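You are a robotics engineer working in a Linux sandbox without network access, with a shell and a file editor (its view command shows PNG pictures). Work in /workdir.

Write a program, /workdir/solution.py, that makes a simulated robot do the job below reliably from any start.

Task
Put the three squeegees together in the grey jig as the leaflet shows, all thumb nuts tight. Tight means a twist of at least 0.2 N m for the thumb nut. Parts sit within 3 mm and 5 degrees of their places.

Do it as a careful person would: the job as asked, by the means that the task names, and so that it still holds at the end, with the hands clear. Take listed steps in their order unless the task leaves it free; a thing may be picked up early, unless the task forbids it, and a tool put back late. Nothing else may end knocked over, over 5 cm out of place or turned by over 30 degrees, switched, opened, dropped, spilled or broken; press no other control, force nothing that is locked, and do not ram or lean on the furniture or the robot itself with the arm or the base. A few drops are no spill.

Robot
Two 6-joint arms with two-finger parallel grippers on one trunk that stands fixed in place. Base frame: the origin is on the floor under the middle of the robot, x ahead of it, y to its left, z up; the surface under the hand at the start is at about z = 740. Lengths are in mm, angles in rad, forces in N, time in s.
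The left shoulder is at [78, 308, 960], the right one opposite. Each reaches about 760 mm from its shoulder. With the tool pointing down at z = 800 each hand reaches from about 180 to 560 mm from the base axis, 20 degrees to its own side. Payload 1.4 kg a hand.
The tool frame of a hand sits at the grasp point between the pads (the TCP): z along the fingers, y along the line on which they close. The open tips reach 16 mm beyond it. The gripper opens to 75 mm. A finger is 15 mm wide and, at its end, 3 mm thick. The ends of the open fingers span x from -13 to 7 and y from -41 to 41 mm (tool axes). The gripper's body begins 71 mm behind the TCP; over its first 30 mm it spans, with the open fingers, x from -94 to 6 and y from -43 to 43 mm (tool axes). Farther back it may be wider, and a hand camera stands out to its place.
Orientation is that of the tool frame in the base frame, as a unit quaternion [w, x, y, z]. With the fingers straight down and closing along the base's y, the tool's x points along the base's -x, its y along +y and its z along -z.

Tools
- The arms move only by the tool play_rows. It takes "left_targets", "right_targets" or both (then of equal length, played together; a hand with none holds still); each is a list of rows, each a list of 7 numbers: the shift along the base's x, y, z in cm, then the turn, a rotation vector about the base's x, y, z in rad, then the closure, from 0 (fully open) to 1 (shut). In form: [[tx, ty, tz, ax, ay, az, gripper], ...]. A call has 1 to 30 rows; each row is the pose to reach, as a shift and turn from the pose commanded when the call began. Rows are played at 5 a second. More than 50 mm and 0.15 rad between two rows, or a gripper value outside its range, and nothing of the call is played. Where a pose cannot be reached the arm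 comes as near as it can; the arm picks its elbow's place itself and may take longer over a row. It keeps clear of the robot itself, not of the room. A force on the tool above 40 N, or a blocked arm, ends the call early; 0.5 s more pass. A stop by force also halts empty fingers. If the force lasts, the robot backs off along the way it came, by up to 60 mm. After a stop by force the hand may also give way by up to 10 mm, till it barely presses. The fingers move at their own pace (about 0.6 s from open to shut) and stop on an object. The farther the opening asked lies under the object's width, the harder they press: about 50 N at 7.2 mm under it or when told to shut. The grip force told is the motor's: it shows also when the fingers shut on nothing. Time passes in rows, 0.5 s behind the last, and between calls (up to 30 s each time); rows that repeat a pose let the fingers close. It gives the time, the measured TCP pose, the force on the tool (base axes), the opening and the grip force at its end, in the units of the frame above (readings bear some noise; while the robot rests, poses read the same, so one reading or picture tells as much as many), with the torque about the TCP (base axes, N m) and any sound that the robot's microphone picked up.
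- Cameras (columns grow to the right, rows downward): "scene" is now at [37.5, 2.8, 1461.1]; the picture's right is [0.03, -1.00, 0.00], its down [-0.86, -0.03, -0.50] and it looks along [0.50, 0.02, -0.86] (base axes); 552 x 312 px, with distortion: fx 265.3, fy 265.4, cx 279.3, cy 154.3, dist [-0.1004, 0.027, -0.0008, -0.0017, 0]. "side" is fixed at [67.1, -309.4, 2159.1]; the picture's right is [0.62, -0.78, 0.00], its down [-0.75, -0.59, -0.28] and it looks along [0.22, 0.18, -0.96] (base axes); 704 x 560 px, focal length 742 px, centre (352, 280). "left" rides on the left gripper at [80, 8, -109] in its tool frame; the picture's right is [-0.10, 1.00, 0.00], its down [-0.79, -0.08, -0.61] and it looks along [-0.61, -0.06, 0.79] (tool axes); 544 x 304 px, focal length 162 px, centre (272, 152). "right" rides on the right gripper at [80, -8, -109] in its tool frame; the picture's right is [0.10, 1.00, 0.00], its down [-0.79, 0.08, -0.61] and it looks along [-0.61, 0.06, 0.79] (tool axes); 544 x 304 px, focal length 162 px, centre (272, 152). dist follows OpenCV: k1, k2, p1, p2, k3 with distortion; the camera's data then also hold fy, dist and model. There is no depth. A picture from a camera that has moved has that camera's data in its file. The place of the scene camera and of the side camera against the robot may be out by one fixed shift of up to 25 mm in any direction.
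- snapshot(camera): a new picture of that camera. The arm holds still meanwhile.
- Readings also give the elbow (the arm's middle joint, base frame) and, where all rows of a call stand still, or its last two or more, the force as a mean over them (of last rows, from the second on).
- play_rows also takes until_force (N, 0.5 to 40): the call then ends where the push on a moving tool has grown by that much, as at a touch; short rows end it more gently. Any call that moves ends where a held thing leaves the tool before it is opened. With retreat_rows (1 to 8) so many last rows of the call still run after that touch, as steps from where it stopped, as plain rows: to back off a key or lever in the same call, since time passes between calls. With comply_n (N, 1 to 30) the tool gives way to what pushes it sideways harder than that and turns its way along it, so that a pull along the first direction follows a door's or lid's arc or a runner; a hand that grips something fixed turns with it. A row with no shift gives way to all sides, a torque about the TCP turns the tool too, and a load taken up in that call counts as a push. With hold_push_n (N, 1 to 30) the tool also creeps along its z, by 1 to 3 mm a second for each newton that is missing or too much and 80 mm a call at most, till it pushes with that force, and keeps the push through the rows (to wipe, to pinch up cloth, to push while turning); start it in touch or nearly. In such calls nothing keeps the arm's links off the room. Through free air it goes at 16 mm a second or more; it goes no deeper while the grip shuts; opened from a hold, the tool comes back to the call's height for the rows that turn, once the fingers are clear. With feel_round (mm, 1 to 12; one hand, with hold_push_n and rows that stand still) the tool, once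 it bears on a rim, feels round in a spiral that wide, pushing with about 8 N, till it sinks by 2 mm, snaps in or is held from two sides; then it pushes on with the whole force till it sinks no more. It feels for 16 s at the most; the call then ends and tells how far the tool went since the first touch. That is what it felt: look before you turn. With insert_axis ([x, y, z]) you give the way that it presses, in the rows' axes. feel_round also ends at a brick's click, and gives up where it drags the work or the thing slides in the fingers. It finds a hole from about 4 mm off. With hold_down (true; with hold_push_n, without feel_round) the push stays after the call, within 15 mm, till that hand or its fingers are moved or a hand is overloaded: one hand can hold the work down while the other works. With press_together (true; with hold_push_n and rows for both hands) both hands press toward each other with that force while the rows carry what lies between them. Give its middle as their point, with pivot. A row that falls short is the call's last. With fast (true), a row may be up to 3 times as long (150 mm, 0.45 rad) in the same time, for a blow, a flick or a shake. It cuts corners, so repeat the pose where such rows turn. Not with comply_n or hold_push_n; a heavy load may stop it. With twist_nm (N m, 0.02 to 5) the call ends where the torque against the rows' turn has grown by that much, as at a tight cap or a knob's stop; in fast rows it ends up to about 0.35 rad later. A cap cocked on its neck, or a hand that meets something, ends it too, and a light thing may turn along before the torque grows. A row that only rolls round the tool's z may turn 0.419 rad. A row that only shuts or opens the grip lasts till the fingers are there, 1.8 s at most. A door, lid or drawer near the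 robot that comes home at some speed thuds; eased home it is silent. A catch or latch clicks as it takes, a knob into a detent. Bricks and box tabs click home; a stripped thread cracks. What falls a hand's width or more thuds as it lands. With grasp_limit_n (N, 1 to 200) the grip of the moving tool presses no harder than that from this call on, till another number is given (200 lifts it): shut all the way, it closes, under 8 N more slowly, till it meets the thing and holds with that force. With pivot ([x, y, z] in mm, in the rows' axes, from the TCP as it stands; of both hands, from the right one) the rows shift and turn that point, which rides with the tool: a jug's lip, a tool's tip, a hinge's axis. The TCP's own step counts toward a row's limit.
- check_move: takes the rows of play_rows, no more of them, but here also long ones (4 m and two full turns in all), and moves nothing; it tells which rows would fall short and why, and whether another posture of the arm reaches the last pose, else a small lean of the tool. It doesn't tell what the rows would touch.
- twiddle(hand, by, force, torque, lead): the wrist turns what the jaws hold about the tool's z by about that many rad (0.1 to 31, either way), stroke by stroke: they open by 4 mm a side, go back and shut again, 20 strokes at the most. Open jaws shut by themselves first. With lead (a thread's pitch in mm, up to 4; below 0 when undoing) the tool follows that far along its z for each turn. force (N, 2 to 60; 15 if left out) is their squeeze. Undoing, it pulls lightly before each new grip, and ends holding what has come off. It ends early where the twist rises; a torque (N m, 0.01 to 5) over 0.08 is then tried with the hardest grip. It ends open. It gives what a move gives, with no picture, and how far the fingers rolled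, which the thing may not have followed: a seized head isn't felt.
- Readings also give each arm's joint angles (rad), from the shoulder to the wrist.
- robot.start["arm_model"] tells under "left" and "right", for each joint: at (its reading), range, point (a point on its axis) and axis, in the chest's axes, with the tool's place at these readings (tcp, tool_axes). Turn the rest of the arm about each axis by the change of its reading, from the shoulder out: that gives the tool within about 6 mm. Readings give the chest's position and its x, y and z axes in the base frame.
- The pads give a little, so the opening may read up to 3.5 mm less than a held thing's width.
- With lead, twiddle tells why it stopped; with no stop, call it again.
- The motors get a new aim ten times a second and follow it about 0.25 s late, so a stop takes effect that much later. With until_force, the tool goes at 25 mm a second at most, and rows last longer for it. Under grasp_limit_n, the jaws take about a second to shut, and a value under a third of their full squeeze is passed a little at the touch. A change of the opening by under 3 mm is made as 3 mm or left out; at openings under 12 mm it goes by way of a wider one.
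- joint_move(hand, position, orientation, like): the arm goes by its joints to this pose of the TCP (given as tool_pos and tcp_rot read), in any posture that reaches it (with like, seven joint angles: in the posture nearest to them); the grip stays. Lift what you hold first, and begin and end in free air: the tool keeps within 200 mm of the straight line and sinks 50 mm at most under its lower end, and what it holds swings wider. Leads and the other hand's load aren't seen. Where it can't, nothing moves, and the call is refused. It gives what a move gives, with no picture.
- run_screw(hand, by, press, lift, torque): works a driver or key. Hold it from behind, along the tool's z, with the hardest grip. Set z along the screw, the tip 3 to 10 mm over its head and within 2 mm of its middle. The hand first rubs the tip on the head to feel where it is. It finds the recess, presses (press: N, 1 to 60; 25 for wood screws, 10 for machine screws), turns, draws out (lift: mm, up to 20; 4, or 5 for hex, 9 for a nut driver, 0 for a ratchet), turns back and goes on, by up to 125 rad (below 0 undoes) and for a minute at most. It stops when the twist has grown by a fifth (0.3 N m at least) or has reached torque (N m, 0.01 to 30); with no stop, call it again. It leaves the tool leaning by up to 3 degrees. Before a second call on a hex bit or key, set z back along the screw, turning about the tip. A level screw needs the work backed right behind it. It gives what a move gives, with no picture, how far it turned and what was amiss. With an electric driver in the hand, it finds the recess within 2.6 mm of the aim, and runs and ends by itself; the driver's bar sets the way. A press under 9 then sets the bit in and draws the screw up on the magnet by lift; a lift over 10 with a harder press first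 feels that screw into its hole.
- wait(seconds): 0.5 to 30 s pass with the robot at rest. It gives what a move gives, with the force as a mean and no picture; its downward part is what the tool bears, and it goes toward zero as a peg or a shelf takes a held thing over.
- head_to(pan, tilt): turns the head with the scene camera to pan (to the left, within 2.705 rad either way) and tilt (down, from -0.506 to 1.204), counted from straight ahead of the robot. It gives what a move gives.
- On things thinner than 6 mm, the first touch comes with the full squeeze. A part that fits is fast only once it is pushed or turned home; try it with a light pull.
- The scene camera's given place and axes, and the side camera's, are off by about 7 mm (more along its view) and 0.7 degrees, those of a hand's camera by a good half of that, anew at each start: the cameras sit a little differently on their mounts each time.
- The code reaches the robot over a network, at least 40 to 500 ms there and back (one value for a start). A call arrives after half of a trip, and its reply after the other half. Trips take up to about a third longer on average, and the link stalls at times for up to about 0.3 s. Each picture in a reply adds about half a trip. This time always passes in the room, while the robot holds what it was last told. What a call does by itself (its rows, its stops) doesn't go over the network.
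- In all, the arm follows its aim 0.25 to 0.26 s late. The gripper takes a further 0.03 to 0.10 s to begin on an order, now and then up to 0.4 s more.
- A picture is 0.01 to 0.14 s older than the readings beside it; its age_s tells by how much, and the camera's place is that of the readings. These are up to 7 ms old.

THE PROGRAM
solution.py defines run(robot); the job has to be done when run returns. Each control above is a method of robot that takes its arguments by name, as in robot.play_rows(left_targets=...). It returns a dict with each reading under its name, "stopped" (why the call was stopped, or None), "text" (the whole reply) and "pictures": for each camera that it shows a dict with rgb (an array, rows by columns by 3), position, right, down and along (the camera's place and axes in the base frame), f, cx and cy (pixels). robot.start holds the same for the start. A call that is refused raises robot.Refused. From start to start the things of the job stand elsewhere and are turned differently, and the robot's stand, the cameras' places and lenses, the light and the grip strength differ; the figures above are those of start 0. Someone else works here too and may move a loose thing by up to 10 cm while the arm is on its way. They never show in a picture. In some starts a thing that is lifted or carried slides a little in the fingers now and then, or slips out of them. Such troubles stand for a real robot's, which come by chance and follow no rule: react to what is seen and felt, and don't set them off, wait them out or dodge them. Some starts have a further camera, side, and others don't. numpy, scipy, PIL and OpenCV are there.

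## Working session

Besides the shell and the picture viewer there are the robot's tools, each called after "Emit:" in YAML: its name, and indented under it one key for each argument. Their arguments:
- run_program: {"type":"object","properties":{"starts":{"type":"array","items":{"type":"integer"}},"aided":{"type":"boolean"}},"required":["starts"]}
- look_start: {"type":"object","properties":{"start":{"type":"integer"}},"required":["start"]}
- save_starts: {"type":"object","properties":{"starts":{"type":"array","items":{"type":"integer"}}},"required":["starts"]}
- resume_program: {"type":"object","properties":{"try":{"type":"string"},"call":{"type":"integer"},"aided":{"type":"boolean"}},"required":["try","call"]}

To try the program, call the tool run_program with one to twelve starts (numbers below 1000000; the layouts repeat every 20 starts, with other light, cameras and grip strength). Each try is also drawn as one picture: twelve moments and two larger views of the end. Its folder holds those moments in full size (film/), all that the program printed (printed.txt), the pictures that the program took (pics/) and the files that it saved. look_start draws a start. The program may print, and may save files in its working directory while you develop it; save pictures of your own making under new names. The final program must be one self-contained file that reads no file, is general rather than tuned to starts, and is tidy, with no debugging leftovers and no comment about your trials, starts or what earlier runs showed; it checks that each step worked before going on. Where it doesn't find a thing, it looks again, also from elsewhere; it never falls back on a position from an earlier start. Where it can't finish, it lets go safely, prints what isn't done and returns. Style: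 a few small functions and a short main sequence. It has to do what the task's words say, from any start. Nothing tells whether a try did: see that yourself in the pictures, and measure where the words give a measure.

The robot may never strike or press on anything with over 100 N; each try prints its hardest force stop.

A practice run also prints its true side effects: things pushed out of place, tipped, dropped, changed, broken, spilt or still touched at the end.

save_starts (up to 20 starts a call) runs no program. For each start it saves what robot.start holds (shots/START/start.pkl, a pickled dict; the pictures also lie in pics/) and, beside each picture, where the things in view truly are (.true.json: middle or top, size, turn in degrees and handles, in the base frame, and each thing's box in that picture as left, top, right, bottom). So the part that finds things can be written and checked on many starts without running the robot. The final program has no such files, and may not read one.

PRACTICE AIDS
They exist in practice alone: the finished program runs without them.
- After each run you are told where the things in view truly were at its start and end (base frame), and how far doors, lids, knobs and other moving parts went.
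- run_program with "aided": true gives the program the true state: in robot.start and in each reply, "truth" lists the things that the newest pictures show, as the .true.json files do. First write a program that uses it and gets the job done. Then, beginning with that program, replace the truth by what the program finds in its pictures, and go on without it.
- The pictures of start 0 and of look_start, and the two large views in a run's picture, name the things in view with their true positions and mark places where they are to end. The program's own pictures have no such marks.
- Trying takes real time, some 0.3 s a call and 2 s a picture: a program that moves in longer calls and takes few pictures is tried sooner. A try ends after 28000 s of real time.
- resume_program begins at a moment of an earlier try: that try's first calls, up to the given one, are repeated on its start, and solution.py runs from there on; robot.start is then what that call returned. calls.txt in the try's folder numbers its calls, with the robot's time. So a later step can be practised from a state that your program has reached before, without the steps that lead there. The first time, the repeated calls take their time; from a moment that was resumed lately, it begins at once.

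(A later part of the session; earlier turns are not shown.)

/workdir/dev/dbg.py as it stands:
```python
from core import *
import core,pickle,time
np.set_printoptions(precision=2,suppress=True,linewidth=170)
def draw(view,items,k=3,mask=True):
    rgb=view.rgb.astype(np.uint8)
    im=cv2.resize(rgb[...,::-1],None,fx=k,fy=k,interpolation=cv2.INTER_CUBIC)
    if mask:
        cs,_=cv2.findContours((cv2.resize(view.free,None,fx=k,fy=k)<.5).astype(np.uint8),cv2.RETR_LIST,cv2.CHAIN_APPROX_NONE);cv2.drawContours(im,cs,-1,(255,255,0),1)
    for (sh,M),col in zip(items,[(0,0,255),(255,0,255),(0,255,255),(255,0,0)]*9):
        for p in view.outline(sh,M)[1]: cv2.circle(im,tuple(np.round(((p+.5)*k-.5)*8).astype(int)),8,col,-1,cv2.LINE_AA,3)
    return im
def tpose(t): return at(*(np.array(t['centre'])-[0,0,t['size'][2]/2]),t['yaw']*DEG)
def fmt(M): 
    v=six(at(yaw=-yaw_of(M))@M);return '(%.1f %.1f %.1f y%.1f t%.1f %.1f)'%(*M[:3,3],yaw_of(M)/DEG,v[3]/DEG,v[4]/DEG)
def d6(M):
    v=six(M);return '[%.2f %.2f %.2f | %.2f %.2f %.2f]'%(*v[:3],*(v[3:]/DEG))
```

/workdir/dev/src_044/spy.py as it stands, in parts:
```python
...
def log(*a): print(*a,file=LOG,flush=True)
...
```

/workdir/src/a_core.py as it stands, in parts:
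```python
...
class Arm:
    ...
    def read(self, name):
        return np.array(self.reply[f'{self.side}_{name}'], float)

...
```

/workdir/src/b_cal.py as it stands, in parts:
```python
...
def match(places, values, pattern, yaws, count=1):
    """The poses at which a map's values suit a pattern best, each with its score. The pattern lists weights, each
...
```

```bash
cd /workdir; cat src/c_parts.py src/d_bench.py
```

```text
# ---------------------------------------------------------------- the parts

SIZES = ('short', 'medium', 'long')
LEANS = np.arange(-35, 36, 5) * DEG
ALL_ROUND = np.arange(0, 360, 20) * DEG


def grips(place, depth, yaws=(0, np.pi), leans=LEANS):
    """Poses of the tool with its fingertips so far past a place, leaning about the line on which they close."""
    yaw, lean = grid(yaws, leans).T
    return at(*place, yaw) @ DOWN @ rigid(turn=np.outer(lean, [0, -1, 0])) @ at(2, 0, depth - TIP)


def tipped(yaws, tilts):
    yaw, tilt = grid(yaws, tilts).T
    return at(yaw=yaw) @ rigid(turn=np.outer(tilt, [0, 1, 0]))


class Thing:
    """Something that the fingers go to: they line up so far above it, by pictures in which it may stray so much."""

    hover, stray = 22, (10, 10, 6, .02, .02, .1)

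    def __init__(self, name, shape):
        self.name, self.shape = name, shape

    def filtered(self, view):
        return view

    def levelled(self, view, pose, earlier):
        return pose


class Part(Thing):
    """A part of one of the squeegees. Of each kind, colour and tolerance hold log(red / green), log(blue / green) and
    log(green) against the jig's grey; the fingers take its width at the neck, and reach depth past that; twins are the
    turns at which it looks the same. Of its heights above the seat, rim is where it rests if it misses the way in, it
    is in from entered on, it is lowered to release, and after that it seems to be no higher than slack."""

    hover, stray, view_rolls, twins = 15, (8, 8, 4, .01, .01, .3), (0,), at(yaw=[0])
    hold_spread = (3, .5, 1.5, .01, .04, .008)
    slides = from_six(grid(np.arange(-24, 25, 1.5), [0], (-6, -3, 0, 3), [0], np.arange(-12, 13, 2) * DEG, [0]))
    nearby = at(*grid(np.arange(-24, 25, 3), np.arange(-24, 25, 2), (-8, 0, 8, 16, 24), np.arange(-6, 7, 2) * DEG).T)

    def __init__(self, slot, name, shape, size, seat):
        super().__init__(f'{SIZES[slot]} {name}', shape)
        self.slot, self.size, self.seat = slot, np.array(size), at(0, SLOT_Y[slot], PLATE) @ at(*seat)

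    def grips(self):
        """At its middle or, short of the studs, to either side of it."""
        aside = max(STUD_X[self.slot] - 32, 0)
        return np.concatenate([grips(np.add(self.neck, (x, 0, 0)), self.depth) for x in {-aside, 0, aside}])

    def measure(self, views, rough):
        """Its pose near the rough one, or None unless both its ends show, which tells it from a longer or shorter part."""
        view, = views
        guesses = [pose for yaw in (0, np.pi) for pose in likeliest(view, self.shape, rough @ at(yaw=yaw) @ self.nearby, 3)]
        found = fit(view, self.shape, best_fit(view, self.shape, guesses, self.spread, 5).pose, self.spread, 3)
        shot('examine', view, self, found, rough) #D
        ends = (found.met[side * found.points[:, 0] > self.size[0] / 2 - 25] for side in (-1, 1))
        if found.share > .5 and all(met.sum() > .48 * len(met) for met in ends):
            return found.pose if tilt_of(found.pose) > 3 * DEG else at(*found.pose[:3, 3], yaw_of(found.pose))

    def fit_held(self, view, guess):
        return locate(view, self.shape, guess, self.hold_spread, self.slides, .8)


class Handle(Part):
    colour, tolerance, spread = (.25, -.39, -.3), (.08, .09, .7), (20, 20, 8, .06, .08, .3)
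    neck, depth, width = (0, 13, 16.5), 6.5, 30
    rim, entered, release, slack = 8, 4, 0, 3.5

    def __init__(self, slot):
        super().__init__(slot, 'handle', handle_shape(slot), (LENGTHS[slot], 56, 20), (0, 0, 0))


class Strip(Part):
    spread, neck, depth = (20, 20, 8, .02, .04, .3), (0, 0, 3), 4


class Rubber(Strip):
    tolerance, width = (.13, .2, .5), 42
    rim, entered, release, slack = 26, 22, 13.5, 8

    def __init__(self, slot):
        super().__init__(slot, 'rubber', strip_shape(slot, 42, 7, 9), (LENGTHS[slot], 42, 7), (0, STUD_Y - 9, 8))
        self.colour = ((-.42, .4, -.3), (-.6, -.43, 0), (.45, -.85, -.1))[slot]


class Bar(Strip):
    colour, tolerance, twins, width = (0, 0, .25), (.1, .1, .17), at(yaw=[0, np.pi]), 22
    rim, entered, release, slack = 19, 15, 6.5, 8

    def __init__(self, slot):
        super().__init__(slot, 'bar', strip_shape(slot, 22, 5, 0), (LENGTHS[slot], 22, 5), (0, STUD_Y, 15))


class Nut(Part):
    colour, tolerance, twins = (.24, -.9, -.4), (.13, .2, .75), at(yaw=ALL_ROUND)
    neck, depth, width = (0, 0, 11), 7, 26
    rim, entered, release, slack = 14, 8.6, 4, 9.5
    stray, view_rolls, hold_spread = (8, 8, 4, .01, .01, .01), (-55 * DEG, 55 * DEG), (3, .5, .01, .001, .001, .001)
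    turns = np.r_[[np.eye(4)], tipped(np.arange(0, 360, 10) * DEG, np.arange(10, 181, 10) * DEG)]

    def __init__(self, slot, side):
        name = f"squeegee's {'left' if side < 0 else 'right'} nut"
        super().__init__(slot, name, nut_shape(), (24, 24, 16), (side * STUD_X[slot], STUD_Y, 20))

    def grips(self):
        return grips(self.neck, self.depth, [0])

    def measure(self, views, rough):
        """It may lie in any way, so it is tried at all turns, and placed where the rays from the views meet."""
        middle = [*spot(views[0], self, rough[:3, 3], (30, 30), 1), rough][0][:3, 3] + 8 * UP
        for turns in (self.turns[::37], self.turns):
            scores, rays = map(np.array, zip(*(sight_nut(view, middle, turns) for view in views)))
            scores[:, 0] += 5.5                                 # in doubt it is upright
            best = scores.sum(0).argmax()
            across = np.eye(3) - rays[:, best, None] * rays[:, best, :, None]
            middle = np.linalg.solve(across.sum(0), sum(plane @ view.pose[:3, 3] for plane, view in zip(across, views)))
        for view in views: shot('examine', view, self, Fit(rigid(middle) @ turns[best] @ at(z=-8), 0, 0, np.arange(1000) < scores[views.index(view), best]), rough) #D
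        if scores[:, best].min() > 70:
            return rigid(middle) @ turns[best] @ at(z=-8)

    def filtered(self, view):
        """Its glints would pass for edges, so it is found by the outline of its colour."""
        plain = copy(view)
        plain.light = np.dstack([.2 + .3 * cv2.GaussianBlur(brass(view, .35), (0, 0), .6)] * 2)
        plain.rgb = 255 * plain.light
        return plain

    def levelled(self, view, pose, earlier):
        """One picture tells little of its distance, so it is moved along the ray towards its earlier height."""
        ray = unit((pose - view.pose)[:3, 3])
        return rigid(ray * ray[2] * (earlier - pose)[2, 3]) @ pose

    def fit_held(self, view, guess):
        """In the shade of the fingers, the rim of its dark top is what shows best."""
        top = Shape().circle((-1.1, 0, 16), 11.5, 48)
        return best_fit(view, top, guess @ at(sorted(range(-12, 13, 2), key=abs)), self.hold_spread, 2)


# In the leaflet's order. Within a step, a part comes after those that lie where it may have to be shoved.
PARTS = [kind(slot) for kind in (Handle, Rubber) for slot in range(3)] + [Bar(slot) for slot in (2, 1, 0)]
PARTS += [Nut(slot, side) for slot in range(3) for side in (-1, 1)]
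RING = spokes(24)


def likeness(view, colour, tolerance):
    """For each pixel, from 0 to 1, how like the colour it is."""
    red, green, blue = cv2.split(np.log((cv2.GaussianBlur(view.rgb, (0, 0), .6) + 8) / (view.grey + 8)))
    miss = (np.dstack([red - green, np.maximum(blue - green, -.9), np.minimum(green, .25)]) - colour) / tolerance
    return np.exp(-.5 * np.square(miss).sum(2)).astype(np.float32)


def brass(view, enough):
    """For each pixel, from 0 to 1, how like a nut's colour it is, in light or shade."""
    return np.minimum(likeness(view, Nut.colour, (*Nut.tolerance[:2], 2)) / enough, 1)


def nut_stencil(turn):
    """The outline and the hole of a nut that is turned so, seen along z, in cells of half a millimetre."""
    hub, head, hole = [(7.5, -8), (7.5, -1.5)], [(12.3, -3), (12.3, 7), (11.3, 8)], [(3, 8 * np.sign(turn[2, 2]))]
    layers = np.zeros((2, 65, 65), np.uint8)
    for layer, rings in ((0, hub), (0, head), (1, hole)):
        points = np.concatenate([radius * RING + UP * z for radius, z in rings]) @ turn.T
        cv2.fillConvexPoly(layers[layer], cv2.convexHull(np.int32(512 + 32 * points[:, 1::-1])), 255, cv2.LINE_AA, 4)
    return np.dstack(layers / np.float32(255))


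def sight_nut(view, middle, turns):
    """For each turn of a nut near the middle: how well it suits the picture at best, and on which ray it is then."""
    back, steps = unit(view.pose[:3, 3] - middle), np.linspace(-32, 32, 129)
    side = unit(np.cross(back, view.pose[:3, 1]))
    axes = np.array([side, np.cross(back, side), back])
    spots = view.pixels(middle + grid(steps, steps, [0]).reshape(129, 129, 3) @ axes)
    body = cv2.morphologyEx(sample(brass(view, .45) * view.free, spots), cv2.MORPH_CLOSE, np.ones((11, 11)))
    dark = cv2.morphologyEx(np.log(sample(view.rgb[..., 0], spots) + 10), cv2.MORPH_BLACKHAT, np.ones((15, 15)))
    layers = np.float32(np.dstack([body - .5, 6 * (np.minimum(dark, .7) - .25) * body]) / 4)
    stencils = (nut_stencil(axes @ turn[:3, :3]) for turn in turns)
    scores, cells = zip(*(cv2.minMaxLoc(cv2.matchTemplate(layers, stencil, cv2.TM_CCORR))[1::2] for stencil in stencils))
    return scores, unit(middle + (np.array(cells)[:, ::-1] / 2 - 16) @ axes[:2] - view.pose[:3, 3])


def spot(view, part, middle, span, count):
    """The likeliest rough poses of the part within span of the middle."""
    x, y, z = part.size / 2
    places, values = table_map(view, likeness(view, part.colour, part.tolerance) * view.free, middle + UP * z, span)
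    values = cv2.morphologyEx(np.minimum(1.4 * values, 1), cv2.MORPH_CLOSE, np.ones((5, 5)))
    pattern = [(.5, [(0, 0, x, y)]), (.5, [(end * (x - 7), 0, 5, y) for end in (-1, 1)]),
               (-.5, [(end * (x + 8), 0, 6, y) for end in (-1, 1)]),
               (-.5, [(0, side * (y + 7), x, 5) for side in (-1, 1)])]
    matches = match(places, values, pattern, np.arange(0, 180 if x > y else 1, 3) * DEG, count)
    return [pose @ at(z=-z) for pose, score in matches if score > .25]


def free_places(view, part, yaw):
    """Poses on the two mats at which the part would have the most room."""
    mat = np.float32(likeness(view, (-.05, -.09, -.38), (.04, .06, .35)) > .2)
    room = mat - 8 * np.float32(likeness(view, Nut.colour, Nut.tolerance) > .3)
    pattern = [(1, [(0, 0, *np.maximum(part.size[:2] / 2 + 10, 42))])]
    maps = (table_map(view, room, (425, y, MAT), (160, 240)) for y in (330, -330))
    poses, scores = map(np.array, zip(*(found for pair in maps for found in match(*pair, pattern, [yaw], 16))))
    return poses[scores > scores.max() - .04]


# ---------------------------------------------------------------- the bench

# Points of the gripper that come near things when it leans: on its fingers, its body and its camera.
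GRIPPER = np.r_[grid((6, -42), (-38, 38), [-36]), grid((6, -44, -94), (-43, 0, 43), [-71]),
                grid((60, 115), (-25, 25), [-85])]
HEADROOM = PLATE + np.where(GRIPPER[:, 0] < -90, 56, 42)        # how high they have to stay over the squeegees
LIKENESS = [(0, 0, 0, .1), (2, 2, 2, .05)]  # how fast two grips cease to be alike: by their places, and by their axes too


@dataclass
class Plan:
    arm: Arm
    source: np.ndarray                      # the part's pose where it lies
    grip: np.ndarray                        # the tool's pose on the part
    goal: np.ndarray                        # the part's pose where it is to go
    width: float                            # what will lie between the fingers
    effort: float


class Bench:
    """The robot, the jig and the parts that are in it so far."""

    def __init__(self, robot):
        self.robot, self.arms = robot, [Arm(robot, 'left'), Arm(robot, 'right')]
        self.jig, self.home, self.grey, self.fitted, self.tried, self.carried = None, None, None, [], [], {}

    def work(self, *more):
        """The shape of the jig with the parts in it."""
        shape = Shape().add(JIG)
        for part in {*self.fitted, *more}:
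            shape.add(part.shape, part.seat)
        return shape

    def use(self, arm):
        """The arm, with the other one out of its way."""
        self.arms[arm is self.arms[0]].park()
        return arm

    def overview(self, pan=0):
        """A picture from the head, with the arms out of the way."""
        for arm in self.arms:
            arm.park()
        self.robot.head_to(pan=pan, tilt=1)
        return View(self.robot.snapshot(camera='scene')['pictures']['scene'], grey=self.grey)

    def find_jig(self):
        for pan in (0, .3, -.3):
            view = self.overview(pan)
            found = spot_jig(view, self.work())
            log('jig', fmt(found.pose), round(found.share, 2)) #D
            if found.share > .3:
                self.jig, self.grey = found.pose, plate_colour(view, found.pose) if self.grey is None else self.grey
                return self.jig
        raise Trouble('the jig is not to be seen')

    def nearer_arm(self, pose):
        return min(self.arms, key=lambda arm: norm(pose[:2, 3] - arm.base))

    def view_from_above(self, arm, pose, height, roll=0):
        """A picture from the hand, with the fingers so high over a thing."""
        offset = pose[:2, 3] - arm.base
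        lean = np.interp(norm(offset), (140, 300, 650), (-.35, .15, .5))
        tool = leaning(pose[:3, 3] + UP * (height + TIP), heading(offset) + roll, lean, heading(offset))
        arm.travel(arm.within_reach(tool), opening=75)
        return arm.look()

    def searches(self):
        """Pictures of the table: from the head, then from the hands."""
        for pan in (0, .55, -.55):
            yield self.overview(pan)
        for arm in self.arms:
            for x, y in ((300, .3), (450, .8), (450, 1.4), (280, 1.3)):
                yield self.view_from_above(arm, at(x, y * arm.base[1], MAT), 170)
            arm.park()

    def hide_fitted(self, view, part):
        """The picture without those parts of this kind that are in the jig already."""
        for other in self.fitted:
            if type(other) is type(part):
                view.cover(other.shape.points(self.jig @ other.seat))
        return view

    def examine(self, part, rough):
        """The part's pose from close by, or None if it isn't there."""
        arm, height = self.nearer_arm(rough), max(45, part.size[2] + 18 + part.size[0] / 5)
        views = [self.hide_fitted(self.view_from_above(arm, rough, height, roll), part) for roll in part.view_rolls]
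        pose = part.measure(views, rough)
        if pose is None:
            arm.park()
        return pose

    def candidates(self, part):
        """Rough poses at which the part may lie, beginning with where it was last carried to."""
        if part in self.carried:
            yield self.carried.pop(part)
        for view in self.searches():
            yield from spot(self.hide_fitted(view, part), part, np.array([450, 0, MAT]), (310, 660), 3)

    def find(self, part):
        for rough in self.candidates(part):
            log('  spotted', fmt(rough)) #D
            if (pose := self.examine(part, rough)) is not None:
                return pose
        raise Trouble(f'the {part.name} is not to be found')

    def see_seat(self, view, part, *more):
        """The part's seat as this picture shows it: by the jig, and then by the squeegee, which has play in it."""
        work, stack = self.work(*more), Shape()
        for other in {*self.fitted, *more}:
            if other.slot == part.slot:
                stack.add(other.shape, inv(part.seat) @ other.seat)
        found = locate(view, work, self.jig, (10, 10, 6, .02, .02, .04))
        shot('jig', view, work, found, self.jig) #D
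        if found.share < .4:
            raise Trouble('the jig is not where it was')
        self.jig, stack.solids = found.pose, Shape().add(work, inv(part.seat)).solids
        found = fit(view, stack, self.jig @ part.seat, (.6, .6, .2, .001, .001, .006), 2)
        shot('seat', view, stack, found, self.jig @ part.seat) #D
        return found.pose

    def effort(self, arm, tools):
        """How awkward these poses of the tool are: infinite if the gripper comes too near other things."""
        points = apply(inv(self.jig) @ tools, GRIPPER)
        over_work = np.zeros(points.shape[:-1], bool)
        for part in self.fitted:
            over_work |= (abs(points[..., :2] - part.seat[:2, 3]) < part.size[:2] / 2 + 12).all(-1)
        clear = (points[..., 2] > np.where(over_work, HEADROOM, 28)).all(-1)
        efforts = np.full(clear.shape, np.inf)
        if clear.any():
            efforts[clear] = arm.effort(tools[clear])
        return efforts

    def hindrance(self, tools, width):
        """What speaks against these grips: the open fingers would come down on the work, or they were tried before."""
        sides = np.r_[grid((-6, 6), (7, 11), [13]), grid((-18, 6), (7, 12), [0]), grid([-30], (7, 15), [-20])]
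        points = apply(inv(self.jig) @ tools, np.r_[sides, sides * [1, -1, 1]] + np.repeat([[0, .5, 0], [0, -.5, 0]], 10, 0) * width)
        blocked = self.work().hides(1e4 * UP, points.reshape(-1, 3)).reshape(points.shape[:-1])
        again = sum(np.exp(-norm((tools - tool) * scale, axis=(-2, -1))) for tool in self.tried for scale in LIKENESS)
        return blocked.sum(-1) + again

    def plan(self, sources, options, goals, width):
        """The easiest way to take a thing from one of its equal poses, with one of the grips, to one of the goals."""
        plans, hindrance = [], self.hindrance(sources[:, None] @ options, width) + abs(options[:, 0, 3]) / 40
        for arm in self.arms if len(goals) else ():
            here = self.effort(arm, sources[:, None] @ options) + hindrance
            usable = np.isfinite(here).any(0)
            there = self.effort(arm, goals[:, None] @ options[usable])
            for grip, start, end in zip(options[usable], here.T[usable], there.T):
                plans.append(Plan(arm, sources[start.argmin()], grip, goals[end.argmin()], width, start.min() + end.min()))
        return min((plan for plan in plans if plan.effort < np.inf), key=lambda plan: plan.effort, default=None)
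```

```bash
cd /workdir; cat src/e_steps.py src/f_main.py; sed -n 268,284p src/a_core.py
```

```text
# ---------------------------------------------------------------- taking and placing

def lower(arm, goal, force=4):
    """Go gently down to the goal or to a touch, and tell how far above the goal that is. A stop may be the joints'
    friction, so it has to come twice."""
    for _ in range(3):
        before = arm.tool()[2, 3]
        if not arm.go(goal, pace=2.5, until_force=force) or before - arm.tool()[2, 3] < 1.5:
            break
    log('  lowered', d6(inv(goal @ DOWN) @ arm.tool() @ DOWN), arm.read('contact_force'), bool(arm.reply['stopped'])) #D
    return (arm.tool() - goal)[2, 3]


def approach(bench, thing, plan):
    """Bring the fingers down to their pose on a thing, looking at it on the way. Gives its pose in the tool's frame."""
    arm, pose = bench.use(plan.arm), plan.source
    log(' plan', thing.name, arm.side, plan.width, fmt(plan.source @ plan.grip @ DOWN), fmt(plan.goal), fmt(plan.goal @ plan.grip @ DOWN), round(plan.effort, 2)) #D
    bench.tried.append(pose @ plan.grip)
    arm.travel(raised(pose @ plan.grip, 2 * thing.hover), opening=plan.width and plan.width + 14)
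    for _ in range(3):
        view = arm.look()
        found = locate(thing.filtered(view), thing.shape, pose, thing.stray, enough=.8)
        shot('pick', view, thing, found, pose) #D
        if found.share < .45:
            raise Trouble(f'the {thing.name} is not where it was')
        pose = thing.levelled(view, found.pose, plan.source)
        if norm(arm.tool() - raised(pose @ plan.grip, thing.hover)) < 1.5:
            break
        arm.settle(raised(pose @ plan.grip, thing.hover))
    short = lower(arm, pose @ plan.grip, 6)
    if short > 5:
        raise Trouble(f'the fingers do not get down to the {thing.name}')
    return inv(raised(pose @ plan.grip, short)) @ pose


def grasp(arm, name, width):
    arm.go(opening=0, rest=3)
    log('  gripped', arm.read('grip_width')) #D
    check_grip(arm, name, width)


def check_grip(arm, name, width):
    if not width - 4.5 < arm.read('grip_width') < width + 2:
        raise Trouble(f'the {name} is not in the fingers')


def let_go(arm, height=30):
    arm.go(opening=min(75, arm.read('grip_width') + 12), rest=2)
    arm.go(raised(arm.tool(), height), pace=15)


def set_down(bench, part, plan, hold):
    bench.carried[part] = plan.goal
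    plan.arm.travel(raised(plan.goal @ inv(hold), 15))
    lower(plan.arm, raised(plan.goal @ inv(hold), -2))
    let_go(plan.arm)


def carry(bench, part, plan, deliver):
    """Take the part and deliver it. If that fails with the part in the fingers, it goes back to where it was."""
    hold = approach(bench, part, plan)
    grasp(plan.arm, part.name, plan.width)
    try:
        plan.arm.go(raised(plan.arm.tool(), 30), pace=15)
        check_grip(plan.arm, part.name, plan.width)
        deliver(bench, part, plan, hold)
    except Trouble:
        if plan.arm.closure == 1 and plan.arm.read('grip_width') > 3:
            set_down(bench, part, replace(plan, goal=plan.source), hold)
        raise


def see_fit(bench, arm, part, hold):
    """The part's pose in the fingers, in which it may have slid, and its seat."""
    check_grip(arm, part.name, part.width)
    view = arm.look()
    found = part.fit_held(view, arm.tool() @ hold)
    shot('hold', view, part, found, arm.tool() @ hold) #D
    if found.share < .3:
        raise Trouble(f'the {part.name} does not show in the fingers')
    view.cover(part.shape.points(found.pose))
    return inv(arm.tool()) @ found.pose, bench.see_seat(view, part)


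def gap(part, pose, seat):
    """How far the part's ends are from their places, at most: across and in height."""
    ends = np.outer((-1, 1), [max(part.size[0] / 2 - 20, 0), 0, 0])
    miss = apply(pose, ends) - apply(seat, ends)
    return norm(miss[:, :2], axis=1).max(), miss[:, 2].max()


def feel_height(arm, nut, hold, seat):
    """The nut's pose in the fingers, put right by a touch on its stud: it is too small to judge its distance by eye."""
    arm.settle(raised(seat @ at(y=5), nut.rim + 8) @ inv(hold))
    lower(arm, raised(seat @ at(y=5), nut.rim - 6) @ inv(hold))
    height = gap(nut, arm.tool() @ hold, seat)[1]
    log('  felt', round(height, 1)) #D
    arm.go(raised(arm.tool(), 5))
    return hold @ at(z=nut.rim - height)


SEARCH = rigid(np.r_[np.zeros((2, 3)), spokes(4), np.zeros((1, 3)), 2 * spokes(7)] * (1.6, 1, 0))


def insert(bench, part, plan, hold):
    """Line the held part up over its seat and lower it. Where it doesn't go in, try a little to the side."""
    arm, twin = plan.arm, inv(bench.jig @ part.seat) @ plan.goal
    arm.travel(raised(plan.goal @ inv(hold), part.rim + 14))
    bench.carried[part] = plan.goal
    seen, seat = see_fit(bench, arm, part, hold)
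    if isinstance(part, Nut):
        hold = seen = feel_height(arm, part, seen, seat @ twin)
    arm.go(raised(seat @ twin, part.rim + 5) @ inv(seen), pace=10)
    seen, seat = see_fit(bench, arm, part, hold)
    for aside in twin @ SEARCH:
        arm.settle(raised(seat @ aside, part.rim + 3.5) @ inv(seen))
        lower(arm, raised(seat @ aside, part.release - 1) @ inv(seen))
        seen, seat = see_fit(bench, arm, part, hold)
        across, height = gap(part, arm.tool() @ seen, seat @ twin)
        log('  down', round(across, 2), round(height, 1), d6(inv(seat @ twin) @ arm.tool() @ seen)) #D
        if across < 3 and height < part.entered:
            if isinstance(part, Strip):
                arm.go(raised(arm.tool(), 3.5))                 # off the handle, which an opening finger would shift
            return let_go(arm)
        arm.go(raised(arm.tool(), max(4, part.rim + 4 - height)), pace=10)
    raise Trouble(f'the {part.name} does not go into its place')


def seen_gap(bench, arm, part):
    """The gap between a part that was let go and its seat."""
    view = arm.look()
    seat = bench.see_seat(view, part, part)
    found = best_fit(part.filtered(view), part.shape, [seat, raised(seat, 5)], (.5, .5, 5, .01, .04, .008), 4)
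    shot('seated', view, part, found, seat) #D
    return gap(part, found.pose, seat) if found.share > .4 else (np.inf, np.inf)


def press_home(part, plan):
    """Press on a strip with the shut fingers. Tells how far above its seat it stays."""
    arm, touch = plan.arm, raised(plan.goal @ plan.grip, part.size[2] + 1)
    arm.go(raised(touch, 25), opening=0)
    height = lower(arm, raised(touch, -3), 6) - 3
    log('  pressed', round(height, 1)) #D
    let_go(arm)
    return height


def is_seated(bench, part, plan):
    bench.use(plan.arm).travel(raised(plan.goal @ plan.grip, part.release + 30), opening=plan.width + 14)
    across, height = seen_gap(bench, plan.arm, part)
    if isinstance(part, Strip) and across < 2.8 and height > 7:
        height = press_home(part, plan)
    return across < 2.8 and height < part.slack


# ---------------------------------------------------------------- bringing things within reach

def plan_drag(bench, thing, pose, options, way, width):
    plan = bench.plan(pose[None], np.array(options), rigid([way]) @ pose, width)
    if plan is None:
        raise Trouble(f'the {thing.name} lies out of reach')
    return plan


def drag(arm, way, lift=0):
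    """Take the fingers, and what they hold or hook, along a shift. The joints' give is made up for."""
    start, lag = raised(arm.tool(), lift), 0
    for shift in np.linspace(0, way, int(norm(way) / 8) + 2).tolist() + [way] * 4:
        wanted = arm.solve(rigid(shift) @ start)[0]
        arm.go(arm.tool(wanted + lag), pace=8, follow=0)
        lag += .6 * (wanted - arm.angles())
        log('  drag', np.array(shift), (arm.tool() - arm.tool(wanted))[:3, 3], arm.read('contact_force'), (arm.tool(wanted + lag) - arm.tool(wanted))[:3, 3]) #D
        if norm(arm.read('contact_force')) > 25:
            break
    arm.go(raised(arm.tool(), -lift), pace=10, follow=0)


def move_jig(bench, way):
    """Slide the jig by one of its nearest brackets. That end is raised a little, so as not to catch on the table's edge."""
    ahead = np.sign(bench.jig[0, 1])
    slot, options = 0 if ahead > 0 else 2, []
    for side in (-1, 1):
        outside, yaws = (10.3, [(1 - side) * np.pi / 2]) if bench.fitted else (4.5, [0, np.pi])
        options += list(grips((side * (LENGTHS[slot] / 2 + outside), SLOT_Y[slot] - 22.5 * ahead, PLATE + 1), 0, yaws, [0]))
    jig = Thing('jig', bench.work())
    plan = plan_drag(bench, jig, bench.jig, options, way, 28)
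    approach(bench, jig, plan)
    grasp(plan.arm, jig.name, plan.width)
    drag(plan.arm, way, 6)
    let_go(plan.arm, 50)


def overreach(bench, part):
    """How far the part's seat lies beyond the middle of the stretch in which the hands can work."""
    return (bench.jig @ part.seat)[0, 3] - np.mean([arm.base[0] for arm in bench.arms]) - 305


def fetch_jig(bench, tolerance=7):
    """The far seats are beyond the hands' reach, so the jig is brought nearer."""
    jig = bench.find_jig()
    bench.home = jig if bench.home is None else bench.home
    beyond = overreach(bench, Bar(1))
    log('  beyond', round(beyond, 1)) #D
    if abs(beyond) > tolerance:
        move_jig(bench, np.array([-beyond, 0, 0]))
    return abs(beyond) <= tolerance


def return_jig(bench):
    way = (bench.home - bench.find_jig())[:3, 3]
    if norm(way) > 35:
        move_jig(bench, way - 20 * unit(way))
    return norm(way) <= 35


def shove(bench, part, pose):
    """Pull a far part nearer, or push one that is too near away, with the shut fingers behind its neck."""
    neck = apply(pose, part.neck)
    offset = neck[:2] - bench.nearer_arm(pose).base
    beyond = offset - unit(offset) * np.clip(norm(offset), 270, 460)
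    if norm(beyond) < 25:
        raise Trouble(f'the {part.name} cannot be taken where it lies')
    frame = at(*neck, heading(beyond if isinstance(part, Nut) else pose[:2, 1] * (pose[:2, 1] @ beyond)))
    way, tip = -min(norm(beyond), 80) * frame[:3, 0], (part.width / 2 + 16, 0, -3)
    hooks = [frame @ leaning(tip, *turn, 0) @ at(z=-TIP) for turn in grid((-90, 90), np.arange(0, 41, 5)) * DEG]
    plan = plan_drag(bench, part, pose, inv(pose) @ hooks, way, 0)
    approach(bench, part, plan)
    drag(plan.arm, way)
    plan.arm.go(raised(plan.arm.tool(), 35), pace=15)


def plan_seating(bench, part, pose):
    return bench.plan(pose @ part.twins, part.grips(), bench.jig @ part.seat @ part.twins, part.width)


def good_stands(bench, part, pose):
    """A few poses from which the part could be seated: on a mat or, for a strip, turned round where it is."""
    places = pose[None] if isinstance(part, Strip) else free_places(bench.overview(), part, yaw_of(bench.jig))
    stands = places if isinstance(part, Nut) else np.r_[places, places @ at(yaw=np.pi)]
    plans = filter(None, (plan_seating(bench, part, stand) for stand in stands))
    arm = bench.nearer_arm(pose)
    plans = sorted(plans, key=lambda plan: (bench.nearer_arm(plan.source) is not arm, plan.effort + norm(plan.source - pose) / 300))
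    return np.array([plan.source for plan in plans[:3]]).reshape(-1, 4, 4)


def stopovers(bench, part, pose):
    """Plans that take the part to a good stand: a handle also by a stud; a nut as upright as may be, or else
    sideways to the arm, which lets the wrist tip it up the next time."""
    stands = good_stands(bench, part, pose)
    if isinstance(part, Nut):
        level = heading(pose[2]) + np.array([-15, 0, 15, 165, 180, 195]) * DEG
        sources = pose @ (at(yaw=level) if tilt_of(pose) % np.pi > 5 * DEG else part.twins)
        neck, depth = (part.neck, 8) if tilt_of(pose) < 2 else (8 * UP, 5)
        options = grips(neck, depth, [0], np.arange(-180, 180, 5) * DEG)
        for tilt, stand in product((0, 10, 20, 30, 50, 90, 105, 110, 180), stands[:1]):
            sideways = heading(stand[:2, 3] - bench.nearer_arm(stand).base) + np.array([-75, 75]) * DEG
            goals = at(*stand[:3, 3]) @ tipped(ALL_ROUND if tilt < 40 else sideways, (-tilt * DEG, tilt * DEG))
            lift = MAT - part.shape.points(goals)[..., 2].min(-1) + 7 * (90 < tilt < 180)
            yield bench.plan(sources, options, raised(goals, lift), part.width)
    else:
        yield bench.plan(pose[None], part.grips(), stands, part.width)
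    if isinstance(part, Handle):
        studs = [grips((side * STUD_X[part.slot], STUD_Y, 24), 7, (-np.pi / 2, np.pi / 2)) for side in (-1, 1)]
        yield bench.plan(pose[None], np.concatenate(studs), stands, 6)


def rearrange(bench, part, pose):
    """Make it easier to take a part to its seat."""
    seats = bench.jig @ part.seat @ part.twins
    if plans := list(filter(None, stopovers(bench, part, pose))):
        carry(bench, part, min(plans, key=lambda plan: max(plan.effort, 4)), set_down)      # the first fairly easy one
    elif bench.effort(bench.nearer_arm(pose), seats[:, None] @ part.grips()).min() == np.inf:
        move_jig(bench, np.array([-15 * np.sign(overreach(bench, part)), 0, 0]))
    else:
        shove(bench, part, pose)


# ---------------------------------------------------------------- the steps

WALL = 570                                  # the table ends at a wall, a little over so far to the left of the jig
TIGHT = .35                                 # N m: well over the 0.2 that is asked, as the wrist's reading is coarse


def prepare(bench, arm):
    jig = bench.find_jig()
    arm.wall = min(arm.wall, jig[1, 3] + WALL)
    return calibrate(arm, jig) and norm(bench.find_jig() - jig) < 6


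def place(bench, part):
    if not fetch_jig(bench, 35):
        return False
    pose = bench.find(part)
    toppled = isinstance(part, Nut) and tilt_of(pose) > 5 * DEG
    plan = None if toppled else plan_seating(bench, part, pose)
    if plan is None:
        rearrange(bench, part, pose)
        return False
    fell_in = min(gap(part, pose, seat)[0] for seat in bench.jig @ part.seat @ part.twins) < 6
    if not (fell_in and is_seated(bench, part, plan)):
        carry(bench, part, plan, insert)
        if not is_seated(bench, part, plan):
            raise Trouble(f'the {part.name} does not sit in its place')
    bench.fitted.append(part)
    return True


def line_up(bench, arm, nut):
    """Bring the open fingers round the nut. Gives the tool's poses along a stroke, which keep the wrist over it."""
    place = (bench.jig @ nut.seat)[:3, 3]
    stroke = grips((0, 0, 12), 5.5, heading(place[:2] - arm.base) + np.arange(112.5, -113, -7.5) * DEG, [10 * DEG])
    reached = arm.reaches(at(*place) @ stroke)
    stretches = np.cumsum(~reached)
    stroke = stroke[reached & (stretches == np.bincount(stretches, reached).argmax())]
    if len(stroke) < 10:
        raise Trouble(f'the {nut.name} is out of reach')
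    middle = stroke[len(stroke) // 2]
    arm.travel(at(*place + 28 * UP) @ middle, opening=40)
    for _ in range(2):
        place = bench.see_seat(arm.look(), nut)[:3, 3]
        arm.go(at(*place + 22 * UP) @ middle)
    lower(arm, at(*place) @ middle)
    return raised(at(*place) @ stroke, np.linspace(0, -1, len(stroke)))


def regrip(arm, nut, stroke):
    """Take the nut anew at the stroke's start. Gives the twist that is read while the wrist turns nothing."""
    arm.go(opening=40, rest=2)
    reached = norm(stroke[:, :3, 0] - arm.tool()[:3, 0], axis=1).argmin()
    arm.go(*stroke[reached::-1], stroke[1])
    idle = arm.read('wrist_torque')[2]
    grasp(arm, nut.name, nut.width)
    return idle


def turn_tight(arm, nut, stroke):
    """One stroke. Where the nut resists it is turned on in steps, as the hand springs back from a stop."""
    idle = regrip(arm, nut, stroke)
    stopped = arm.go(*stroke[2:], twist_nm=.25)
    log('  stroke', len(stroke), norm(stroke[:, :3, 0] - arm.tool()[:3, 0], axis=1).argmin(), round(idle, 2), arm.read('wrist_torque')[2], arm.read('contact_force'), stopped) #D
    if stopped or arm.read('wrist_torque')[2] - idle > .2:
        idle = regrip(arm, nut, stroke)
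        for pose in stroke[2:14]:
            arm.go(pose, rest=2, follow=0)
            log('   step', round(idle, 2), arm.read('wrist_torque')[2], round(yaw_of(inv(pose @ DOWN) @ arm.tool() @ DOWN) / DEG, 1), arm.read('contact_force')) #D
            if arm.read('wrist_torque')[2] - idle > TIGHT:
                for q in stroke[norm(stroke - pose, axis=(1, 2)).argmin() + 1:][:EXTRA]: #D
                    arm.go(q, rest=2, follow=0); log('   more', arm.read('wrist_torque')[2], round(yaw_of(inv(q @ DOWN) @ arm.tool() @ DOWN) / DEG, 1), arm.read('contact_force')) #D
                return True
    return False


def tighten(bench, nut):
    arm = bench.use(bench.nearer_arm(bench.jig @ nut.seat))
    stroke = line_up(bench, arm, nut)
    if not any(turn_tight(arm, nut, stroke) for _ in range(450 // len(stroke))):
        raise Trouble(f'the {nut.name} does not get tight')
    let_go(arm)
    return seen_gap(bench, arm, nut)[1] < 4


def withdraw(bench):
    for arm in bench.arms:
        arm.park()
    return True


def empty_hand(arm):
    """Let go, after lowering whatever the fingers still hold."""
    if arm.closure == 1:
        if arm.read('grip_width') > 3:
            with suppress(Trouble):
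                lower(arm, raised(arm.tool(), TABLE + TIP - arm.tool()[2, 3]))
        let_go(arm)


def persist(bench, step, *things, tries=14):
    """Repeat a step, each time with empty hands, till it tells that it is done. Tells whether it got done."""
    reason, bench.tried = 'it does not come right', []
    for _ in range(tries):
        try:
            log('==', step.__name__, *(getattr(thing, 'name', '') for thing in things), 't', max(arm.reply['clock'] for arm in bench.arms)) #D
            for arm in bench.arms:
                empty_hand(arm)
            if step(bench, *things):
                return True
        except (Trouble, bench.robot.Refused, np.linalg.LinAlgError) as trouble:
            log('TROUBLE', trouble) #D
            reason = trouble
    print('Giving up:', reason)
    return False


def all_steps(bench):
    steps = [(prepare, arm) for arm in bench.arms] + [(fetch_jig,)]
    for part in PARTS:
        steps += [(place, part), (tighten, part)] if isinstance(part, Nut) else [(place, part)]
    return steps + [(return_jig,)]


def run(robot):
    bench = Bench(robot)
    steps = all_steps(bench)
    while steps and persist(bench, *steps[0]):
        del steps[0]
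    persist(bench, withdraw)
    for step, *things in steps:
        print('Not done:', step.__name__.replace('_', ' '), *(thing.name for thing in things))
    if not steps:
        print('The three squeegees are together, with all nuts tight.')
class Fit:
    pose: np.ndarray
    information: np.ndarray
    points: np.ndarray                      # the shape's edge points that show, and whether the picture has an edge there
    met: np.ndarray

    @property
    def share(self):
        return self.met.sum() / max(len(self.met), 1)


def fit(view, shape, guess, spread, reach):
    """Lay the shape on the picture's edges, from a guess that may be off by the spread and by reach pixels."""
    change, prior = np.zeros(6), np.diag(np.array(spread, float) ** -2)
    for reach in np.geomspace(reach, 1.5, 6):
        points, spots, normals = view.outline(shape, guess @ from_six(change))
        if len(points) < 12:
```

```bash
cd /workdir; ls runs | tail -40 | tr '\n' ' '; echo; cat src/dbg.py; grep -h -A6 "^ *plan .* handle" runs/04[3-6]*/log.txt 2>/dev/null | head -30; ls runs/046_start517
```

```text
039_start311 039_start312 039_start313 039_start315 039_start317 039_start318 040_start318 041_start318 042_start318 043_start303 043_start309 043_start310 043_start311 043_start313 043_start318 044_start400 044_start402 044_start404 044_start408 044_start409 044_start410 044_start411 044_start413 044_start414 044_start415 044_start416 044_start419 045_start409 046_start501 046_start502 046_start503 046_start505 046_start506 046_start507 046_start508 046_start509 046_start512 046_start515 046_start517 046_start518 
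import sys,pickle,time,json,glob,os
np.set_printoptions(precision=2,suppress=True,linewidth=170)
def draw(view,items,k=3,mask=False):
    rgb=np.clip(view.rgb,0,255).astype(np.uint8)
    im=cv2.resize(rgb[...,::-1],None,fx=k,fy=k,interpolation=cv2.INTER_CUBIC)
    if mask:
        cs,_=cv2.findContours((cv2.resize(view.free,None,fx=k,fy=k)<.5).astype(np.uint8),cv2.RETR_LIST,cv2.CHAIN_APPROX_NONE);cv2.drawContours(im,cs,-1,(255,255,0),1)
    for (sh,M),col in zip(items,[(0,0,255),(255,0,255),(0,255,255),(255,0,0)]*9):
        for p in view.outline(sh,M)[1]: cv2.circle(im,tuple(np.round(((p+.5)*k-.5)*8).astype(int)),7,col,-1,cv2.LINE_AA,3)
    return im
def tpose(t): return at(*(np.array(t['centre'])-[0,0,t['size'][2]/2]),t['yaw']*DEG)
def fmt(M):
    v=six(at(yaw=-yaw_of(M))@M);return '(%.1f %.1f %.1f y%.1f t%.1f %.1f)'%(*M[:3,3],yaw_of(M)/DEG,v[3]/DEG,v[4]/DEG)
def d6(M):
    v=six(M);return '[%.1f %.1f %.1f | %.1f %.1f %.1f]'%(*v[:3],*(v[3:]/DEG))
def tile(ims,cols):
    H=max(i.shape[0] for i in ims);W=max(i.shape[1] for i in ims)
    ims=[cv2.copyMakeBorder(i,0,H-i.shape[0],0,W-i.shape[1],0) for i in ims]
    while len(ims)%cols: ims.append(np.zeros_like(ims[0]))
    return np.vstack([np.hstack(ims[r:r+cols]) for r in range(0,len(ims),cols)])
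def scatter(x,y,c=None,title='',W=230,H=170):
    im=np.full((H,W,3),255,np.uint8);x,y=np.array(x,float),np.array(y,float);c=np.zeros(len(x)) if c is None else np.array(c,float)
    n=lambda v:(v-v.min())/(np.ptp(v)+1e-9)
    col=cv2.applyColorMap((n(c)*255).astype(np.uint8)[None],cv2.COLORMAP_JET)[0]
    for a,b,k in zip(n(x),n(y),col): cv2.circle(im,(int(8+a*(W-16)),int(H-20-b*(H-42))),2,k.tolist(),-1)
    cv2.putText(im,'%s y%.1f..%.1f'%(title,y.min(),y.max()),(2,12),0,.38,(0,0,0));cv2.putText(im,'x %.0f..%.0f'%(x.min(),x.max()),(2,H-4),0,.38,(0,0,0))
    cv2.rectangle(im,(0,0),(W-1,H-1),(150,150,150));return im
 plan short handle left 30 (451.3 406.6 776.5 y-91.0 t-0.0 5.0) (275.6 114.2 756.0 y-92.6 t0.0 0.0) (288.7 114.8 782.1 y-92.6 t0.0 5.0) 0.35
   ~117 pick short handle 0.83 [2.0 -0.9 -0.1 | -0.3 0.0 -0.3] 
   settled 1 [ 0.57 -0.61 -0.57]
   ~119 pick short handle 0.81 [-0.1 -0.1 -0.2 | 0.3 0.1 0.1] 
  lowered [0.0 0.4 0.2 | 0.1 0.0 0.1] [-0.2  0.9  0. ] False
  gripped 29.0
   ~124 hold short handle 0.82 [-0.8 0.1 0.7 | 0.2 0.3 0.1] 
--
 plan medium handle left 30 (539.0 404.4 776.9 y-91.6 t0.0 5.0) (370.8 110.1 756.0 y-92.6 t-0.0 0.0) (383.8 110.7 782.1 y-92.6 t-0.0 5.0) 0.41
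   ~144 pick medium handle 0.9 [2.3 0.9 0.5 | -0.2 -0.2 -0.1] 
   settled 1 [-0.63 -0.93  0.01]
   ~146 pick medium handle 0.85 [0.7 -0.3 -0.4 | -0.2 -0.2 0.0] 
  lowered [-1.4 0.3 0.0 | -0.2 -0.0 0.1] [-1.9  0.   0. ] False
  gripped 29.2
   ~151 hold medium handle 0.89 [-0.7 -0.1 0.6 | -0.4 -0.0 0.1] 
--
 plan short handle left 30 (379.2 283.1 776.4 y-86.0 t0.0 -0.0) (296.8 -18.2 756.1 y-90.7 t-0.1 -0.0) (309.8 -16.3 782.1 y-90.7 t-0.1 -0.0) 0.19
   ~109 pick short handle 0.78 [1.7 -0.9 -0.7 | 0.1 0.2 -0.6] 
   settled 1 [ 0.22 -0.45 -0.86]
   ~111 pick short handle 0.81 [-0.1 0.2 0.3 | 0.0 0.1 0.1] 
  lowered [0.9 -0.5 0.4 | 0.1 -0.2 0.0] [-0.7 -0.9 -0.2] False
  gripped 29.0
   ~116 hold short handle 0.82 [-0.7 0.0 0.4 | 0.0 0.5 0.2] 
--
 plan medium handle left 30 (467.6 288.5 775.8 y-86.6 t-0.0 -0.0) (392.1 -19.4 756.0 y-90.7 t-0.1 -0.0) (405.1 -17.6 782.0 y-90.7 t-0.1 -0.0) 0.22
   ~136 pick medium handle 0.82 [1.8 -1.9 -0.6 | -0.4 -0.4 -0.0] 
   settled 1 [-0.18  0.35  0.64]
   ~138 pick medium handle 0.82 [-0.9 -0.6 0.2 | -0.1 0.1 0.2] 
  lowered [0.1 0.4 1.5 | -0.1 -0.1 0.1] [0.1 0.2 0.3] False
  gripped 29.0
calls.txt
film
film.png
log.txt
pics
printed.txt
shots.pkl
solution.py
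state_1069.pkl
state_1103.pkl
state_112.pkl
state_1186.pkl
state_1229.pkl
state_1305.pkl
state_137.pkl
state_1398.pkl
state_1475.pkl
state_182.pkl
state_365.pkl
state_397.pkl
state_461.pkl
state_564.pkl
state_592.pkl
state_624.pkl
state_654.pkl
state_691.pkl
state_73.pkl
state_766.pkl
state_843.pkl
state_926.pkl
state_987.pkl
```

```bash
cd /workdir; cat > tmp/t_hgrip.py <<'E'
import re,glob,collections
S=collections.defaultdict(list)
for f in sorted(glob.glob('runs/0[34][0-9]_*/log.txt')):
    if f<'runs/033':continue
    L=open(f).read().split('\n')
    for i,l in enumerate(L):
        m=re.match(r' plan (\w+) handle (\w+) 30 \((.*?)\) \((.*?)\) \((.*?)\)',l)
        if not m: continue
        import numpy as np
        g=[float(x.lstrip('yt')) for x in m[4].split()];t=[float(x.lstrip('yt')) for x in m[5].split()]
        a=np.radians(t[3]);off=(t[0]-g[0])*np.cos(a)+(t[1]-g[1])*np.sin(a)
        for k in L[i+1:i+12]:
            n=re.match(r'  lowered \[(\S+) (\S+) (\S+)',k)
            if n: S[m[1],round(off/9)*9,round(t[5]/5)*5].append(float(n[3]));break
for k in sorted(S): print(k,len(S[k]),'max',max(S[k]),'bad',sum(v>3 for v in S[k]))
E
python3 tmp/t_hgrip.py
```

```text
('long', -9, -30) 1 max 0.7 bad 0
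('long', -9, -25) 5 max 2.1 bad 0
('long', -9, -20) 9 max 6.1 bad 4
('long', 0, -15) 6 max 3.9 bad 1
('long', 0, -10) 3 max 1.0 bad 0
('long', 0, -5) 2 max 1.2 bad 0
('long', 0, 0) 12 max 4.9 bad 1
('long', 0, 5) 3 max 4.1 bad 2
('long', 0, 10) 3 max 4.8 bad 1
('long', 0, 15) 1 max 0.2 bad 0
('long', 0, 20) 1 max -0.3 bad 0
('long', 0, 30) 4 max 1.8 bad 0
('long', 0, 35) 1 max 7.8 bad 1
('long', 36, 25) 2 max 10.6 bad 2
('long', 45, 35) 1 max 15.3 bad 1
('medium', -18, 20) 1 max 1.5 bad 0
('medium', -18, 30) 1 max 2.6 bad 0
('medium', -9, -25) 2 max 1.4 bad 0
('medium', 0, -15) 2 max 1.7 bad 0
('medium', 0, -5) 8 max 1.9 bad 0
('medium', 0, 0) 21 max 3.1 bad 1
('medium', 0, 5) 11 max 2.6 bad 0
('medium', 0, 15) 1 max 1.4 bad 0
('medium', 18, 0) 1 max 0.6 bad 0
('short', 0, 0) 33 max 1.8 bad 0
('short', 0, 5) 13 max 1.2 bad 0
```

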